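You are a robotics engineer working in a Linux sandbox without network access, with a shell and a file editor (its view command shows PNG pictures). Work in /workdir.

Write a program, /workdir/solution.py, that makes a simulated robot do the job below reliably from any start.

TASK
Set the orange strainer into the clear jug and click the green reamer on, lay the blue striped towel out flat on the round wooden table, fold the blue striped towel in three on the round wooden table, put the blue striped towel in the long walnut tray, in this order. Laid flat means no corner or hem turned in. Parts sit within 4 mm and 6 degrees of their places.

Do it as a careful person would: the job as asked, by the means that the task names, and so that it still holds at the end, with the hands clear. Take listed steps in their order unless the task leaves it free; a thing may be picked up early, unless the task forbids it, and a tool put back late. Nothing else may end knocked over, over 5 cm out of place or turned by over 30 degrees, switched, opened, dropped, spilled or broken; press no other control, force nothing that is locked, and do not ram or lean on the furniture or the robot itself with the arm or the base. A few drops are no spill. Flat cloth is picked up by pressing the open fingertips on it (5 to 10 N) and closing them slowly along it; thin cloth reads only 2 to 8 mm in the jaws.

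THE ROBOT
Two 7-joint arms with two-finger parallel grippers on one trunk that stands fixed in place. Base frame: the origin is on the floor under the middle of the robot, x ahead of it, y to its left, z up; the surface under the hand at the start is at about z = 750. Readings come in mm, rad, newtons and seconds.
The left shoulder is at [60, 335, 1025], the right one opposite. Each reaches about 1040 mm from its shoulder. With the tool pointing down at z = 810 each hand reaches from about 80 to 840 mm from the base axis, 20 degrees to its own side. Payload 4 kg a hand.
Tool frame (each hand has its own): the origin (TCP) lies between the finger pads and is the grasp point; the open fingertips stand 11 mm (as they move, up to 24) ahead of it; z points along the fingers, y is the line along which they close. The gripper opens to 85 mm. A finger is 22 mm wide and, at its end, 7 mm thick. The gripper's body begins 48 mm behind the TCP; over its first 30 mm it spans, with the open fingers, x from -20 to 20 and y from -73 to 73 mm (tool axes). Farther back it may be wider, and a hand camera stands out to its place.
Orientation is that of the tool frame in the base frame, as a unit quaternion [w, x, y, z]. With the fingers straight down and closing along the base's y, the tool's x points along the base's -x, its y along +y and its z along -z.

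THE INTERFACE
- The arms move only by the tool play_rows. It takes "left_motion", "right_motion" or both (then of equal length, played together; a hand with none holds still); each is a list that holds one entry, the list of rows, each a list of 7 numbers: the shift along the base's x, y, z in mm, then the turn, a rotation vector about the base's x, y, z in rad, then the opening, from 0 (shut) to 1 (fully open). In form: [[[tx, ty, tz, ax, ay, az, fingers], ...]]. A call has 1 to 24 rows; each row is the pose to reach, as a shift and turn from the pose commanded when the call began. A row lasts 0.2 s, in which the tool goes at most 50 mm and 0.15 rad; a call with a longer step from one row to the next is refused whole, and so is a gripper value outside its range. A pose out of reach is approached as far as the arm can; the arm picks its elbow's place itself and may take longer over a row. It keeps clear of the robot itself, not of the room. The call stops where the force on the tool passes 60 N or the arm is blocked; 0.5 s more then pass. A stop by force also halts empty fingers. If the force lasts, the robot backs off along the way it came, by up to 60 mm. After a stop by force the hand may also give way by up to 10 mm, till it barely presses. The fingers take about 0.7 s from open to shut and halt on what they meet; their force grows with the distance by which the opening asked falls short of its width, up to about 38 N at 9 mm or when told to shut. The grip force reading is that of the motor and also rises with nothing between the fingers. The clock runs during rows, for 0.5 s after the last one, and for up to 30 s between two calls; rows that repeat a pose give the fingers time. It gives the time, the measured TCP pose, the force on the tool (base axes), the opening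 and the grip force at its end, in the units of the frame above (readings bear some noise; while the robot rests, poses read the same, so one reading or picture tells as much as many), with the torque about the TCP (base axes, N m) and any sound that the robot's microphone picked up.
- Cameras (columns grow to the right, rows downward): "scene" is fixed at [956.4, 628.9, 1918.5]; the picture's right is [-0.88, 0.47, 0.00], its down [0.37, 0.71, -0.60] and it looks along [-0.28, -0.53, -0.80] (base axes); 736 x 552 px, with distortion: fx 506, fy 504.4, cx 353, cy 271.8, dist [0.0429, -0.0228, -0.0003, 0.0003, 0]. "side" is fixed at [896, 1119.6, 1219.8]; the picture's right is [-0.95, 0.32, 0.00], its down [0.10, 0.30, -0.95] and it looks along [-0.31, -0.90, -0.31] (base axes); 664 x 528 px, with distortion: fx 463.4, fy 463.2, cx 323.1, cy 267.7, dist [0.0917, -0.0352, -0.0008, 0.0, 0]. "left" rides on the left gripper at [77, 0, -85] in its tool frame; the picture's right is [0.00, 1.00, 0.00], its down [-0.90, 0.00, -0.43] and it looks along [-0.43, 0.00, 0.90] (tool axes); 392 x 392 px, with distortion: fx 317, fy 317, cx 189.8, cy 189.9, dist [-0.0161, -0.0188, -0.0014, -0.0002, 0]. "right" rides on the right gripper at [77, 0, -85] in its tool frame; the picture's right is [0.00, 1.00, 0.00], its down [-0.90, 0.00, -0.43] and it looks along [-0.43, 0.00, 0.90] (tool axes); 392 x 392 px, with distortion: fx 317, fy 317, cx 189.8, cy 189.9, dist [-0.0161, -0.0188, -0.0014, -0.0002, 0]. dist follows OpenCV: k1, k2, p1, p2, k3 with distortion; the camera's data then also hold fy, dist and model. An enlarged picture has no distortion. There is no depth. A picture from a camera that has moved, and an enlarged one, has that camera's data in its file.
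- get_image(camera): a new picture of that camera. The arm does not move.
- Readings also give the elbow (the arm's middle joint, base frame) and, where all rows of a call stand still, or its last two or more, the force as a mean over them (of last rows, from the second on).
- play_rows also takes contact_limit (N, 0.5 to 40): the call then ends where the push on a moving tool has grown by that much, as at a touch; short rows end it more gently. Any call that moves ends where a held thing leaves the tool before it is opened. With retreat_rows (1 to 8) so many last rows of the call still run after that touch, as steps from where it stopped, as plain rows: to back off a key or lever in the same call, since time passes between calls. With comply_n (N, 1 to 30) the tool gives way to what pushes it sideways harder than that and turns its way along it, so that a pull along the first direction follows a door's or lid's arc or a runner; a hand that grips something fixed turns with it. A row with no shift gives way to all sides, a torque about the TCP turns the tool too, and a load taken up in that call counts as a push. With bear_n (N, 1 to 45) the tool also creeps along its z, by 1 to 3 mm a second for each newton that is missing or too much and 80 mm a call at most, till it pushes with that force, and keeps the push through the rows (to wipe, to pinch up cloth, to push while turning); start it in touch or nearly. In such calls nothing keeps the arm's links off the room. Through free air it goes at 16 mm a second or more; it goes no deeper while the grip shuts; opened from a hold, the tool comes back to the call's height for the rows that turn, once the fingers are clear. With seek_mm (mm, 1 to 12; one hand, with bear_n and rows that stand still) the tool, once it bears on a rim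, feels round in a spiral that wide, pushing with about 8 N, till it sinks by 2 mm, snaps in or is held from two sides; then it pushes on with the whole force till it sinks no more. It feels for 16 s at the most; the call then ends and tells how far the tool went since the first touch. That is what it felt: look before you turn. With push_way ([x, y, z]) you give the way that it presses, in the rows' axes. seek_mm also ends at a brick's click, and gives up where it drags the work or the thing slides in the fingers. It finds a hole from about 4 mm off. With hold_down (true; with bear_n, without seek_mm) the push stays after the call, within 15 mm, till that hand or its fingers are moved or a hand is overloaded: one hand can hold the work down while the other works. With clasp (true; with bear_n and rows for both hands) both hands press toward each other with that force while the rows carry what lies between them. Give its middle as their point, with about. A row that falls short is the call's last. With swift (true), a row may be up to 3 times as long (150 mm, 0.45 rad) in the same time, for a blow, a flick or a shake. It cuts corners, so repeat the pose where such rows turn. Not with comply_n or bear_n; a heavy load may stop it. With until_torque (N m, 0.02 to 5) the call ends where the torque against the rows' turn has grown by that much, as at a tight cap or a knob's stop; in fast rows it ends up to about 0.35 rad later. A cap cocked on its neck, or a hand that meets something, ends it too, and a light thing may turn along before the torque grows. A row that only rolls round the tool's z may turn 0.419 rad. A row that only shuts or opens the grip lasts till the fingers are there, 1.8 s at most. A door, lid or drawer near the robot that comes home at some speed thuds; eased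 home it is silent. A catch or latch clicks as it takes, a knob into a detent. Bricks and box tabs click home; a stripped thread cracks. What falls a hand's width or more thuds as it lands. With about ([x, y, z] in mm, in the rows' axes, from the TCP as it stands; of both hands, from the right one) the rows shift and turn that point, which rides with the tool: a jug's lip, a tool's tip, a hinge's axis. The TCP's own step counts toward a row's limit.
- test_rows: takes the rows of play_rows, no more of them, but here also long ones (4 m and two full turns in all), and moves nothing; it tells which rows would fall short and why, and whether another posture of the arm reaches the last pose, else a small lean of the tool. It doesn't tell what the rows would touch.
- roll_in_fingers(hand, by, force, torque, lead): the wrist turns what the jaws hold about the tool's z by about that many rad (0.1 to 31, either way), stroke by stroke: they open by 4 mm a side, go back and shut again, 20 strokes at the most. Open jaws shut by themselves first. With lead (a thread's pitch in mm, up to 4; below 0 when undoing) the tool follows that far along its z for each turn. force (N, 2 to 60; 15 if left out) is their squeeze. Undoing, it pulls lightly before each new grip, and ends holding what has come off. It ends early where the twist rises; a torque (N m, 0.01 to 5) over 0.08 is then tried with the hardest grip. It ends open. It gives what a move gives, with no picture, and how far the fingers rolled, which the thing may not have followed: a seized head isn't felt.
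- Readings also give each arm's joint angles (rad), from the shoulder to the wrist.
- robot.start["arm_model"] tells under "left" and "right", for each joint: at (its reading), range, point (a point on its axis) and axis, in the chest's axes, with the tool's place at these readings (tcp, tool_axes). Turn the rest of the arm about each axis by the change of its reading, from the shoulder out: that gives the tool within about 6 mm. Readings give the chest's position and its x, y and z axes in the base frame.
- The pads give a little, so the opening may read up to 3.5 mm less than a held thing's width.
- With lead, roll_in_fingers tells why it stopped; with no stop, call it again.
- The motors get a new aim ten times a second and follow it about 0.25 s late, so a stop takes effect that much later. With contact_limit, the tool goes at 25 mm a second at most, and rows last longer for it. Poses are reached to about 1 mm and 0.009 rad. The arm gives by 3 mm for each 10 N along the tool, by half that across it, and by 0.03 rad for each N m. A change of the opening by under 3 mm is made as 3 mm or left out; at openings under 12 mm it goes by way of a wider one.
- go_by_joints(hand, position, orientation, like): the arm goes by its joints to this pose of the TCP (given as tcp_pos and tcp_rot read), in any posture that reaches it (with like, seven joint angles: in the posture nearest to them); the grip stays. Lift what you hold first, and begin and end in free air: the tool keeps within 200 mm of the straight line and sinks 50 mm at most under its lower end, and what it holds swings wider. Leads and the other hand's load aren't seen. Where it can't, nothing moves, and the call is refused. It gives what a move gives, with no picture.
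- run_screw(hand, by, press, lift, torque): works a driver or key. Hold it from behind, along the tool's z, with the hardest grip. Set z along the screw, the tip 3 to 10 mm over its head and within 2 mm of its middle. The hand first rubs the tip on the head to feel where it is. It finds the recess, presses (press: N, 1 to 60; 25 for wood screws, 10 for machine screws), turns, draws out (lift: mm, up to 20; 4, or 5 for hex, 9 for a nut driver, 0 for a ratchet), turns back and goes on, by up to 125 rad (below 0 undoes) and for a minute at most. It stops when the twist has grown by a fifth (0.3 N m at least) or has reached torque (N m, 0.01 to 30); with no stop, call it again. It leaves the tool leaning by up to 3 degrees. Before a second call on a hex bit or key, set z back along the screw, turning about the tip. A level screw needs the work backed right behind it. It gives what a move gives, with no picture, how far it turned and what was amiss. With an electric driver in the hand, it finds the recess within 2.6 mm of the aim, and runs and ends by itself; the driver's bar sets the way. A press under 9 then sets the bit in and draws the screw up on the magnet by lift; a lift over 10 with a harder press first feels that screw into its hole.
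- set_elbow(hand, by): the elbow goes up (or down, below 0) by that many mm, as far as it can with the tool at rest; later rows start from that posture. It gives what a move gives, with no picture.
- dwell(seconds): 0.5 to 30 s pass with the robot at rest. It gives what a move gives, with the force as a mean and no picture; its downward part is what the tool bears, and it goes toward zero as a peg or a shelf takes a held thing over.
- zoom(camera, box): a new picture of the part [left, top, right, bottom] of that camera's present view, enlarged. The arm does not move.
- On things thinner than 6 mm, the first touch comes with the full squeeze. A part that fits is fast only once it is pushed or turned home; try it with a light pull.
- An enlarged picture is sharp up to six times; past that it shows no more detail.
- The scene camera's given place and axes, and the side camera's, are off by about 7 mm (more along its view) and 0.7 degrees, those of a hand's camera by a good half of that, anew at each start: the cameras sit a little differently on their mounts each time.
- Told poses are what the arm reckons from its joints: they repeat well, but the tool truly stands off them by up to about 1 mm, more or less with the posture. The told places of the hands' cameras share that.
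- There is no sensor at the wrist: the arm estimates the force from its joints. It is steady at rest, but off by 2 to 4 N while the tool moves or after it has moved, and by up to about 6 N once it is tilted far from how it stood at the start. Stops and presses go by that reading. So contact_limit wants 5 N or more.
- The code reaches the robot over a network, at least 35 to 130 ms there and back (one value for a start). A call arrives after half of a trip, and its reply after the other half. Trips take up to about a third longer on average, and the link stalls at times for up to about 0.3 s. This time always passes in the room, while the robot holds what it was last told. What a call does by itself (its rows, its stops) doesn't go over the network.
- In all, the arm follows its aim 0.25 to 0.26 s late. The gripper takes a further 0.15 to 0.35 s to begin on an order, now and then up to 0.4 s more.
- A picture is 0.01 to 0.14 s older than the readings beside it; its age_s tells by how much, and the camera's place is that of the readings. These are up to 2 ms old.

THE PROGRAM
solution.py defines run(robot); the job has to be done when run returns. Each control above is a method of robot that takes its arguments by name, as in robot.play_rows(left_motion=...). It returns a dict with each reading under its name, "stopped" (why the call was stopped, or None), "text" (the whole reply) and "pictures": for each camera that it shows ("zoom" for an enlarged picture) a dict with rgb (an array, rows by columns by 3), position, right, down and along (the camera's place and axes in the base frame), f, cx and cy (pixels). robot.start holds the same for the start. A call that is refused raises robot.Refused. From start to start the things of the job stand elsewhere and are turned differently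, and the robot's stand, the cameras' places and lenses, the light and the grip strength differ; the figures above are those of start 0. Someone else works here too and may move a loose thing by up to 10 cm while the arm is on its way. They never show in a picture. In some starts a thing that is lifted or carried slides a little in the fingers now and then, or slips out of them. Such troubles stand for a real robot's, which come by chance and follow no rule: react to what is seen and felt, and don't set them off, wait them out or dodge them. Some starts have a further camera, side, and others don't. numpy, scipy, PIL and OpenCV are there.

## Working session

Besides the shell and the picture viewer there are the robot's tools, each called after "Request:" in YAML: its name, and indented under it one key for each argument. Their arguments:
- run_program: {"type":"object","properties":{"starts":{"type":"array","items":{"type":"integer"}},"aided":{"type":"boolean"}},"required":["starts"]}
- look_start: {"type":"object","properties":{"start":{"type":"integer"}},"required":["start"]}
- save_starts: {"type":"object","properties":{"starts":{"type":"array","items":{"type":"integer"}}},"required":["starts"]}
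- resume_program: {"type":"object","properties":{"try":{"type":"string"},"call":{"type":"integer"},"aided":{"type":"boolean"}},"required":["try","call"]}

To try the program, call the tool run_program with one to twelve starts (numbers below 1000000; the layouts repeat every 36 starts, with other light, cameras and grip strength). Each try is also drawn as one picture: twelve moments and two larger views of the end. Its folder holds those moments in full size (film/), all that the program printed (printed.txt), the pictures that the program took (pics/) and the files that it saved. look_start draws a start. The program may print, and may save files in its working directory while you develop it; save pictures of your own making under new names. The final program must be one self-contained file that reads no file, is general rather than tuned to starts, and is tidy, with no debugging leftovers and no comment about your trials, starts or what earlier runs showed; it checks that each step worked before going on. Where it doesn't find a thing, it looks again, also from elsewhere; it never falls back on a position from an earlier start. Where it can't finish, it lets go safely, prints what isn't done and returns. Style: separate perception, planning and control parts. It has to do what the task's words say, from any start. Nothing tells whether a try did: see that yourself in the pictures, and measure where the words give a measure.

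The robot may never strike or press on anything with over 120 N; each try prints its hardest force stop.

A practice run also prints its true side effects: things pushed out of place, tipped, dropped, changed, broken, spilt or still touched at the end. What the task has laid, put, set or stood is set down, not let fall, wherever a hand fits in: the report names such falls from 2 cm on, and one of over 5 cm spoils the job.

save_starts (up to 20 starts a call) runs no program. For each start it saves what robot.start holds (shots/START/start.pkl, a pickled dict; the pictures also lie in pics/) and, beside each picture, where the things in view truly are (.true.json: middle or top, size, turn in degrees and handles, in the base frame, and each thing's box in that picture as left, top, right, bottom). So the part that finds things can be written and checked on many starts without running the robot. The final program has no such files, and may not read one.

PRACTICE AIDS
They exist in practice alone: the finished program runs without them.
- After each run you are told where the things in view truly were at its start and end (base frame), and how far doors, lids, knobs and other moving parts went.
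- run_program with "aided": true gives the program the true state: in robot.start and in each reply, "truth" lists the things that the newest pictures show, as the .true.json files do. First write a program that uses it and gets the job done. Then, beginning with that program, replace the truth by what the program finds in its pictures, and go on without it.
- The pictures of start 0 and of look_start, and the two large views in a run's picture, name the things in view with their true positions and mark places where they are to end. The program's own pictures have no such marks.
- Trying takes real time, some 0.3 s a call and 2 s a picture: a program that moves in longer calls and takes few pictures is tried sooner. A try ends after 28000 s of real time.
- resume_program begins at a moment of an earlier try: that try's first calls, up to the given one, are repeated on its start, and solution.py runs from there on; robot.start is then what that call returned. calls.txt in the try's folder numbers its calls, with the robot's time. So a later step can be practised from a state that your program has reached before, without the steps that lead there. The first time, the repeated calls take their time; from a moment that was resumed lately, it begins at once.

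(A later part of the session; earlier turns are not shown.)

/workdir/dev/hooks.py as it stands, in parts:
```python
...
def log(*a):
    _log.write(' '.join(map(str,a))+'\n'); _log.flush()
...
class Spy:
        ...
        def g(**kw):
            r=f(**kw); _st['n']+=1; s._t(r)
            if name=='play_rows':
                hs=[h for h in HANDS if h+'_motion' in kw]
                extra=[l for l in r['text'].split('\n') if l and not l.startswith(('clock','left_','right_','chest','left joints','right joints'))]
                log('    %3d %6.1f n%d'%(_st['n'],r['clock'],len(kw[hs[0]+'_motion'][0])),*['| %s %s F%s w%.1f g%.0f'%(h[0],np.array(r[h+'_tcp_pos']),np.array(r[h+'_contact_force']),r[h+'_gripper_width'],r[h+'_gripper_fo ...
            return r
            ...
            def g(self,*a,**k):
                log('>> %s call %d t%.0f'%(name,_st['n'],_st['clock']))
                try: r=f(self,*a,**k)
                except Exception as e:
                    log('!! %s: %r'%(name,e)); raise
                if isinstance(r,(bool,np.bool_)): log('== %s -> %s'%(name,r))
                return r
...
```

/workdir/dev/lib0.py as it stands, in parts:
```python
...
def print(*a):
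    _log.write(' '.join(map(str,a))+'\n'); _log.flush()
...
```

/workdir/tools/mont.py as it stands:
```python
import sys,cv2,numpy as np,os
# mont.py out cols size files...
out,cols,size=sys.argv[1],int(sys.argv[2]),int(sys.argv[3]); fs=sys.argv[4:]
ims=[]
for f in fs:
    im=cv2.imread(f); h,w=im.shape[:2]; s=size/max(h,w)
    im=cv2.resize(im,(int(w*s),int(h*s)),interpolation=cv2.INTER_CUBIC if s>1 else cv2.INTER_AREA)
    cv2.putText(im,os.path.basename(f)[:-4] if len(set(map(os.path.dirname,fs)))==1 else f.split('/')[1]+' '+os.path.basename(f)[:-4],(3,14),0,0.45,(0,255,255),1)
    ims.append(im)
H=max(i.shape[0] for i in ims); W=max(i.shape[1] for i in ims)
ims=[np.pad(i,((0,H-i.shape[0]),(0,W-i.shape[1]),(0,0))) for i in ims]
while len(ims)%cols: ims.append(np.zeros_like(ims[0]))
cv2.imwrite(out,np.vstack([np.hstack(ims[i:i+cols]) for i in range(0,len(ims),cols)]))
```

```bash
cd /workdir && cat > tools/pinches.py <<'EOF'
import sys,re,glob
for d in sys.argv[1:]:
    L=open(d+'/log.txt').read().split('\n')
    for i,l in enumerate(L):
        if not l.startswith('>> pinch'): continue
        rows=[]
        for m in L[i+1:]:
            if m.startswith('    '): rows.append(m)
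            else: break
        def parse(m): return float(m.split()[1]),{h:(float(F.split()[2]),float(w),int(g)) for h,F,w,g in re.findall(r'\| (\w) \[.*?\] F\[(.*?)\] w([\d.-]+) g(-?\d+)',m)}
        P=[parse(m) for m in rows]
        k=[j for j in range(1,len(P)) if any(h in P[j-1][1] and P[j-1][1][h][1]>30 and v[1]<15 for h,v in P[j][1].items())]
        if not k: continue
        k=k[0]; fate=''
        for m in L[i+1:]:
            if m.startswith('>> let_go'): break
            if 'left the tool' in m: fate='SLIP '+re.search(r'\((\w+) hand\)',m).group(1); break
        for h in P[k][1]:
            print(d[5:],h,'press %.1f -> %.1f  t %.1f  w %.1f g %d'%(P[k-1][1][h][0],P[k][1][h][0],P[k][0]-P[k-1][0],*P[k][1][h][1:]),'then',[P[j][1][h][1:] for j in range(k+1,min(k+3,len(P))) if h in P[j][1]],fate)
EOF
python3 tools/pinches.py runs/022_*; grep -n "def pinch" -A28 dev/lib0.py | head -60
```

```text
022_start0 r press 7.6 -> 9.2  t 2.8  w 2.9 g 38 then [(2.9, 38), (2.9, 38)] 
022_start0 r press 9.1 -> 12.9  t 5.5  w 2.9 g 18 then [(2.9, 17), (2.9, 18)] 
022_start0 r press 10.1 -> 15.3  t 2.8  w 2.9 g 38 then [] 
022_start0 r press 7.7 -> 10.5  t 5.6  w 2.4 g 12 then [(2.4, 12), (2.4, 11)] 
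022_start0 r press 7.4 -> 12.6  t 5.6  w 3.2 g 18 then [(3.2, 17), (3.2, 17)] 
022_start1 r press 7.2 -> 11.1  t 5.6  w 3.6 g 13 then [(3.1, 12), (3.1, 11)] 
022_start1 r press 9.2 -> 13.2  t 5.6  w 2.3 g 12 then [(2.3, 10), (2.3, 10)] 
022_start1 l press 4.3 -> 7.9  t 5.6  w 3.1 g 6 then [(2.9, 5)] 
022_start1 r press 7.7 -> 7.6  t 2.7  w 10.9 g 34 then [(10.4, 33), (8.8, 27)] 
022_start1 r press 5.5 -> 9.7  t 5.6  w 2.9 g 11 then [(2.9, 10), (2.9, 10)] 
022_start1 r press 10.9 -> 13.4  t 5.6  w 3.1 g 7 then [(2.9, 6), (2.9, 6)] 
022_start1 l press 7.5 -> 10.9  t 5.6  w 2.9 g 10 then [(2.9, 10)] 
022_start12 r press 5.5 -> 9.0  t 5.6  w 3.5 g 7 then [(3.1, 6), (2.8, 6)] 
022_start12 r press 6.7 -> 11.1  t 5.5  w 2.1 g 6 then [(2.1, 5), (0.0, 0)] SLIP right
022_start12 r press 8.0 -> 14.6  t 2.6  w 3.5 g 25 then [(3.5, 25), (3.5, 25)] 
022_start12 r press 7.2 -> 11.0  t 5.5  w 3.8 g 6 then [(3.1, 4), (3.1, 4)] 
022_start12 r press 9.6 -> 14.0  t 2.8  w 3.5 g 25 then [] 
022_start13 r press 7.1 -> 10.6  t 3.0  w 3.5 g 30 then [(3.2, 29), (2.7, 30)] 
022_start13 r press 11.8 -> 13.0  t 5.8  w 2.4 g 11 then [] 
022_start13 r press 11.1 -> 12.8  t 1.8  w 9.7 g 28 then [] 
022_start13 r press 7.3 -> 8.3  t 2.2  w 2.4 g 30 then [(2.4, 30), (2.4, 30)] SLIP left
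022_start13 l press 7.1 -> 9.3  t 5.6  w 1.9 g 5 then [(1.6, 4)] SLIP left
022_start13 r press 7.6 -> 8.6  t 5.6  w 2.7 g 10 then [(2.7, 9), (2.7, 9)] 
022_start2 r press 6.9 -> 10.1  t 2.3  w 3.6 g 34 then [(3.2, 33), (3.2, 34)] 
022_start2 r press 8.1 -> 11.6  t 5.6  w 2.4 g 7 then [(2.4, 6), (2.4, 6)] 
022_start2 l press 5.3 -> 8.0  t 5.6  w 2.4 g 14 then [(2.4, 15)] 
022_start2 r press 5.8 -> 11.5  t 1.8  w 2.4 g 34 then [(2.4, 34)] 
022_start2 l press 5.9 -> 8.7  t 5.6  w 3.2 g 5 then [(2.8, 4)] 
022_start2 r press 9.4 -> 16.4  t 5.6  w 4.4 g 10 then [(3.2, 5)] 
022_start2 l press 6.2 -> 7.8  t 6.2  w 2.4 g 34 then [(2.4, 34)] 
022_start2 r press 9.6 -> 14.6  t 6.2  w 2.4 g 10 then [(2.4, 11)] 
022_start2 l press 5.1 -> 7.2  t 5.6  w 5.2 g 5 then [(2.8, 30)] SLIP right
022_start2 r press 8.7 -> 14.1  t 5.6  w 1.2 g 2 then [(0.8, 0)] SLIP right
022_start24 r press 7.5 -> 10.3  t 5.6  w 2.8 g 8 then [(2.8, 6), (2.8, 7)] 
022_start24 r press 3.6 -> 9.0  t 5.6  w 2.8 g 9 then [(2.4, 9), (2.4, 9)] 
022_start24 r press 8.5 -> 12.5  t 5.7  w 4.8 g 9 then [(3.2, 4), (3.2, 4)] 
022_start24 r press 9.3 -> 9.8  t 5.7  w 5.6 g 4 then [(2.4, 30), (2.4, 29)] 
022_start24 r press 9.1 -> 11.2  t 2.4  w 2.4 g 23 then [(2.4, 22), (2.4, 23)] 
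022_start24 l press 4.8 -> 8.4  t 3.0  w 2.4 g 20 then [(2.4, 20)] 
022_start24 r press 8.7 -> 10.9  t 5.7  w 2.8 g 13 then [(2.8, 12)] 
022_start3 r press 6.2 -> 9.4  t 2.7  w 3.2 g 22 then [(2.4, 22), (2.4, 21)] 
022_start3 r press 8.1 -> 13.0  t 2.4  w 3.2 g 22 then [(3.2, 22), (3.2, 22)] 
022_start3 r press 6.0 -> 8.3  t 5.7  w 3.6 g 8 then [(3.2, 8), (3.2, 7)] 
022_start3 r press 5.5 -> 9.7  t 5.5  w 2.8 g 8 then [(2.4, 8), (2.4, 7)] 
022_start3 l press 7.6 -> 8.4  t 5.5  w 2.4 g 6 then [(2.4, 6)] 
022_start3 r press 5.7 -> 8.6  t 1.8  w 2.8 g 22 then [(2.4, 22)] SLIP left
022_start3 l press 6.8 -> 9.0  t 2.1  w 2.0 g 22 then [(2.0, 22)] 
022_start3 r press 4.7 -> 5.8  t 2.1  w 2.4 g 22 then [(2.4, 22)] 
022_start7 r press 8.2 -> 11.8  t 5.5  w 4.4 g 6 then [(2.7, 43), (2.7, 43)] 
022_start7 r press 9.4 -> 14.5  t 5.5  w 0.0 g 3 then [(0.0, 0)] SLIP right
022_start7 r press 11.5 -> 15.2  t 2.6  w 2.7 g 16 then [] 
022_start7 r press 6.7 -> 9.6  t 5.6  w 3.1 g 14 then [(3.1, 13), (2.7, 13)] 
022_start7 l press 7.1 -> 10.0  t 5.5  w 2.7 g 5 then [(2.0, 43)] 
022_start7 r press 9.6 -> 15.7  t 5.5  w 2.4 g 7 then [(2.0, 7), (2.0, 7)] 
94:def pinch(a,h,pt,R,w=36,bear=7,table=750):
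95-    top=tipto([pt[0],pt[1],table+80],R,w)
96-    a.go(**{h:[(V(a.p[h][0],a.p[h][1],max(a.p[h][2],top[2])),),(top,R,w/85),(tipto([pt[0],pt[1],table+14],R,w),)]},tag='above')
97-    a.go(**{h:(tipto([pt[0],pt[1],table-6],R,w),)},step=3,kw=dict(contact_limit=5),tag='touch')
98-    a.go(**{h:(None,None,0)},nmin=10,hold=3,kw=dict(bear_n=bear),tag='pinch')
99-SH={'left':V(60,335,1025),'right':V(60,-335,1025)}
100-FACE=np.diag([1.,-1,-1])
101-TIP=24.
102-def face(head=0,tilt=0): return rz(head)@ry(-tilt)@FACE
103-def posture_ok(h,tcp,z,dmax=700,bend=108):
104-    W=tcp-309.6*z; d=W-SH[h]; n=np.linalg.norm(d)
105-    if n>dmax or n<270: return False
106-    u=d/n; up=V(0,0,1)-u*u[2]; up/=np.linalg.norm(up)
107-    x=(n*n+421**2-314.4**2)/(2*n); E=u*x+up*np.sqrt(421**2-x*x)
108-    f=(d-E)/314.4
109-    return np.degrees(np.arccos(np.clip(f@z,-1,1)))<bend
110-def lean(h,tip,head,tmin=0):
111-    for t in range(tmin,91,1):
112-        R=face(head,t)
113-        if posture_ok(h,np.array(tip)-TIP*R[:,2],R[:,2]): return t
114-    raise RuntimeError('no lean %s %s %s'%(h,tip,head))
115-def P(h,tip,head,g=None,tilt=None,tmin=0):
116-    R=face(head,lean(h,tip,head,tmin) if tilt is None else tilt)
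117-    return (np.array(tip,float)-TIP*R[:,2],R,g)
118-def tip(a,h): return a.p[h]+TIP*a.R[h][:,2]
119-def heading(a,h):
120-    y=a.R[h][:,1]; return np.degrees(np.arctan2(y[0],-y[1]))
121-def flip(a):
122-    a.go(left=[(None,tool(k)) for k in (60,120,180)],right=[(None,tool(-k)) for k in (60,120,180)],tag='flip')
--
125:def pinch(a,h,pt,head,w=30,press=2.5,table=750,shot=False):
126-    t=lean(h,V(pt[0],pt[1],table+60),head); R=face(head,t)
127-    edge=11*np.sin(np.radians(t))
128-    at=lambda z,wd:V(pt[0],pt[1],table+z+edge)-R[:,2]*tipz(wd)
129-    a.go(**{h:[(V(a.p[h][0],a.p[h][1],max(a.p[h][2],at(70,w)[2])),),(at(70,w),R,w/85),(at(10,w),)]},tag='above t=%d'%t)
130-    a.go(**{h:(at(-6,w),)},step=3,kw=dict(contact_limit=5),tag='touch')
131-    if shot: a.pic(h)
132-    a.go(**{h:(a.p[h]-[0,0,press],)},tag='press')
133-    p=a.p[h].copy()
134-    L=[(p+R[:,2]*(tipz(w)-tipz(x)),R,x/85) for x in list(np.linspace(w,13,6)[1:])+[0,0,0,0]]
135-    a.play({h:L},tag='close')
136-    if shot: a.pic(h)
137-def release(a,hands,w=30,up=60):
138-    a.go(**{h:(None,None,w/85) for h in hands},hold=1,tag='open')
139-    a.go(**{h:(a.p[h]+[0,0,up],) for h in hands},step=20,tag='up')
140-def inward(c,i,d=14):
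141-    v=np.array(c).mean(0)-c[i]; v[2]=0
142-    return c[i]+v/np.linalg.norm(v)*d
143-def lines(a,pts,heads,n,**kw):
144-    ways={}
145-    for h in pts:
146-        p=tip(a,h); h0=heading(a,h); L=[]
147-        for q,hd in zip(pts[h],heads[h]):
148-            L+=line(h,p,q,h0,hd,n); p=np.array(q,float); h0=hd
149-        ways[h]=L
150-    return a.go(**ways,**kw)
151-def look(a,pt,h='right',z=1080,tilt=25,park=True):
152-    o='left' if h=='right' else 'right'
153-    R=face(0,tilt); cam=R@V(77,0,-85)
--
```

```bash
cd /workdir && python3 tools/mont.py view/m.png 7 280 runs/022_start{1,24}/shape*.jpg
```

```text
(no output)
```

View /workdir/view/m.png

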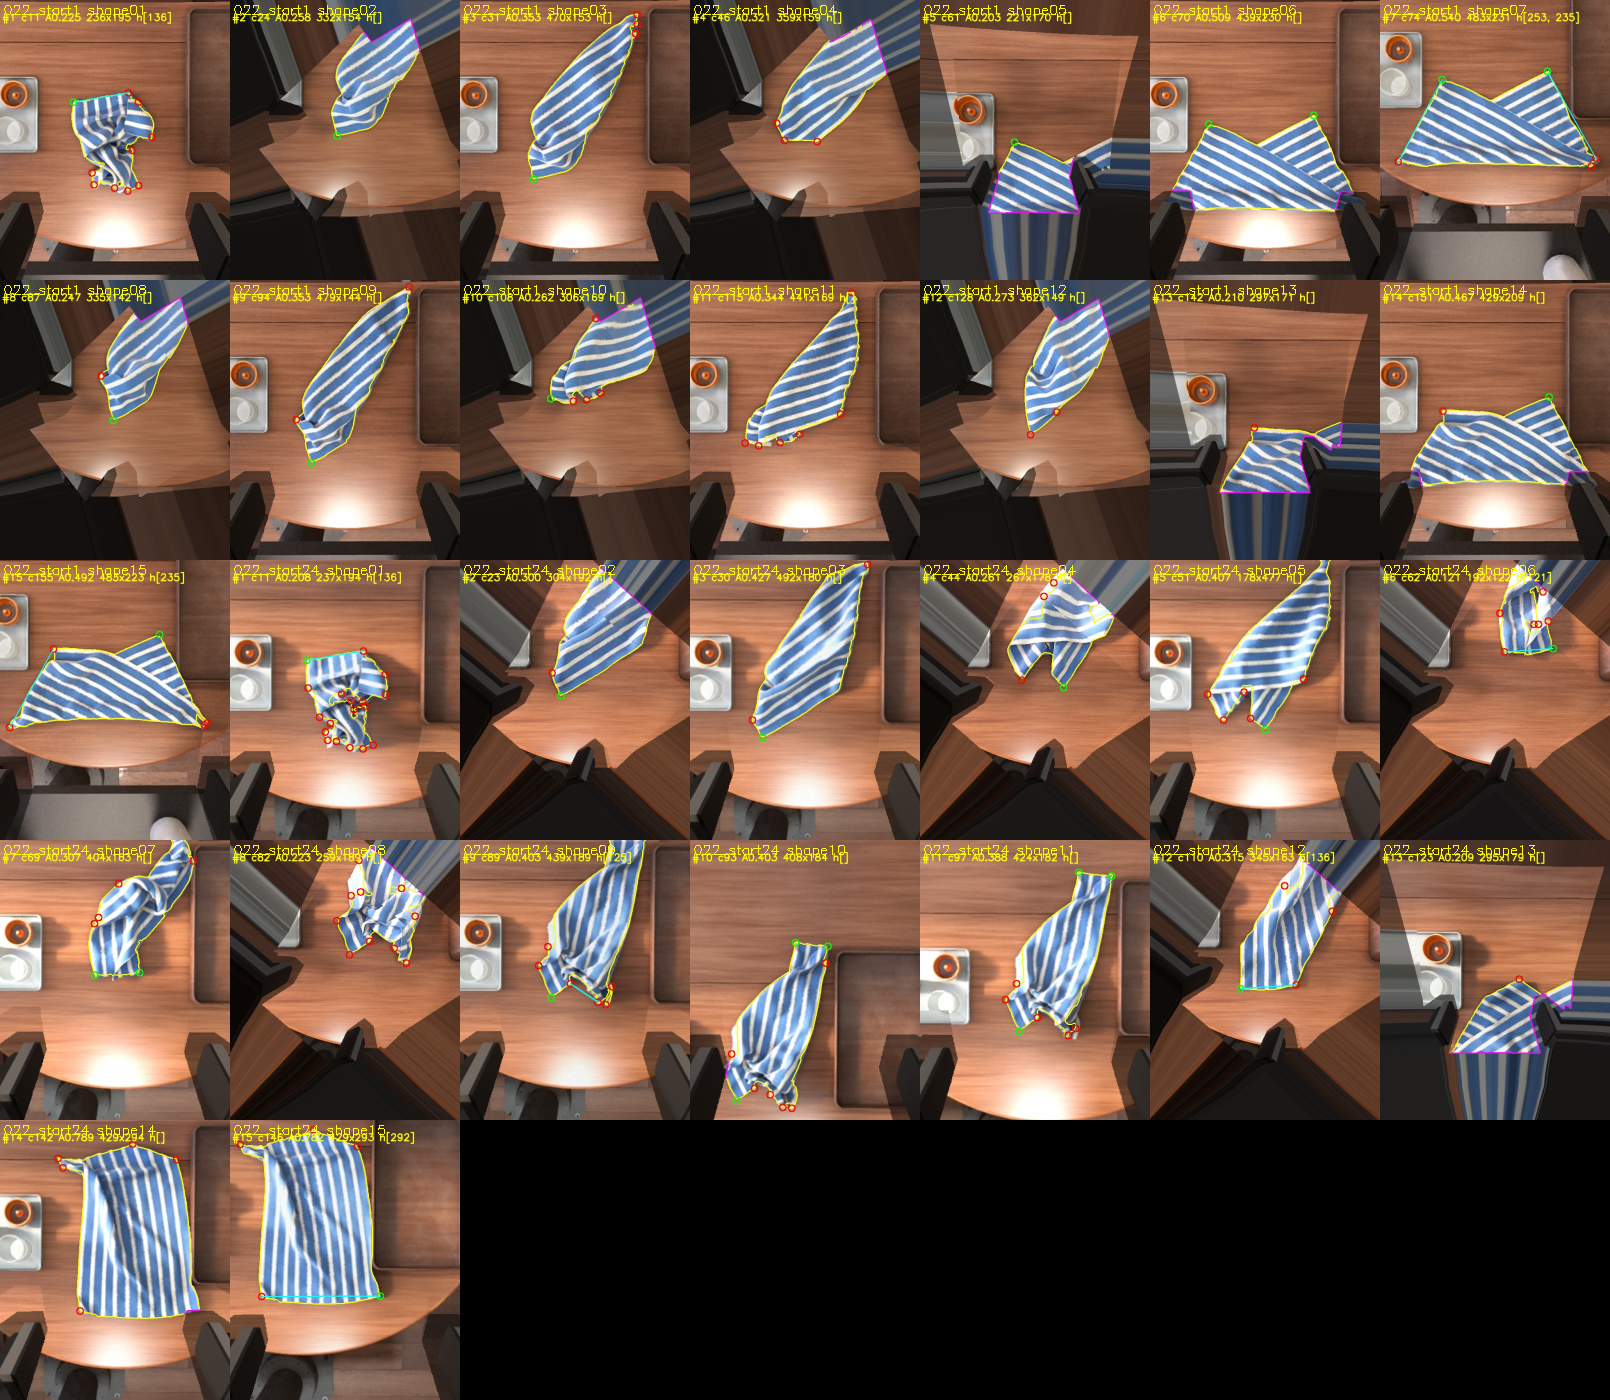

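```bash
cd /workdir && tail -12 runs/022_start3/log.txt | cut -c1-420; tail -4 runs/022_start3/calls.txt | cut -c1-600; ls runs/022_start3/film; python3 tools/mont.py view/m.png 2 800 $(ls runs/022_start3/film/* | tail -4)
```

```text
    116  323.2 n15 | l [533.7 126.8 987.6] F[-0.6  1.1  0.9] w66.4 g0 | r [ 563.1 -381.6 1070.2] F[-0.8 -0.4 -0.5] w67.2 g0
    117  326.7 n14 | l [ 687.6 -196.3  801.8] F[-1.1 -2.1  0.2] w45.6 g0 | r [ 736.3 -449.1  798.8] F[-0.2  1.1 -1.9] w46.4 g0
    118  328.9 n8 | l [ 688.5 -196.7  775.6] F[0.1 0.8 6.8] w46.0 g1 | r [ 736.4 -448.8  772.9] F[-0.6  1.3  4.7] w46.8 g1
    119  331.0 n1 | l [ 689.8 -196.3  777.6] F[-0.9  1.5  9. ] w2.0 g22 | r [ 738.1 -449.   775.4] F[0.5 0.7 5.8] w2.4 g22
    120  332.2 n3 | l [ 688.  -195.9  796.4] F[-1.4  0.6  1.1] w2.0 g22 | r [ 735.6 -448.7  793.5] F[-0.1  0.7 -2.9] w2.4 g22
>> lay_from_hem call 120 t332
    121  337.5 n17 | l [ 463.  -196.2 1140.3] F[ -7.8  -3.9 -21.8] w2.4 g22 | r [ 483.1 -446.2 1159.1] F[-0.2  1.1 -2.5] w2.4 g22
!! lay_from_hem: StepFailed('an arm fell short of its path')
failed an arm fell short of its path
>> put_down_what_is_held call 121 t338
    122  339.8 n23 | l [ 456.5 -211.8 1136.7] F[ -5.8  -1.9 -11. ] w2.0 g22 | r [ 446.7 -435.6 1238.8] F[ -3.1   6.3 -10.1] w2.4 g22 stops so far: 1 stopped in row 5 (left hand): the arm was blocked
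!! put_down_what_is_held: StepFailed('stopped in row 5 (left hand): the arm was blocked; the commanded pose is now the measured one')
119 331.0 s play_rows
120 332.2 s play_rows
121 337.5 s play_rows
122 339.8 s play_rows
00_0s.png
01_23s.png
02_44s.png
03_65s.png
04_86s.png
05_106s.png
06_144s.png
07_173s.png
08_207s.png
09_248s.png
10_296s.png
11_340s.png
```

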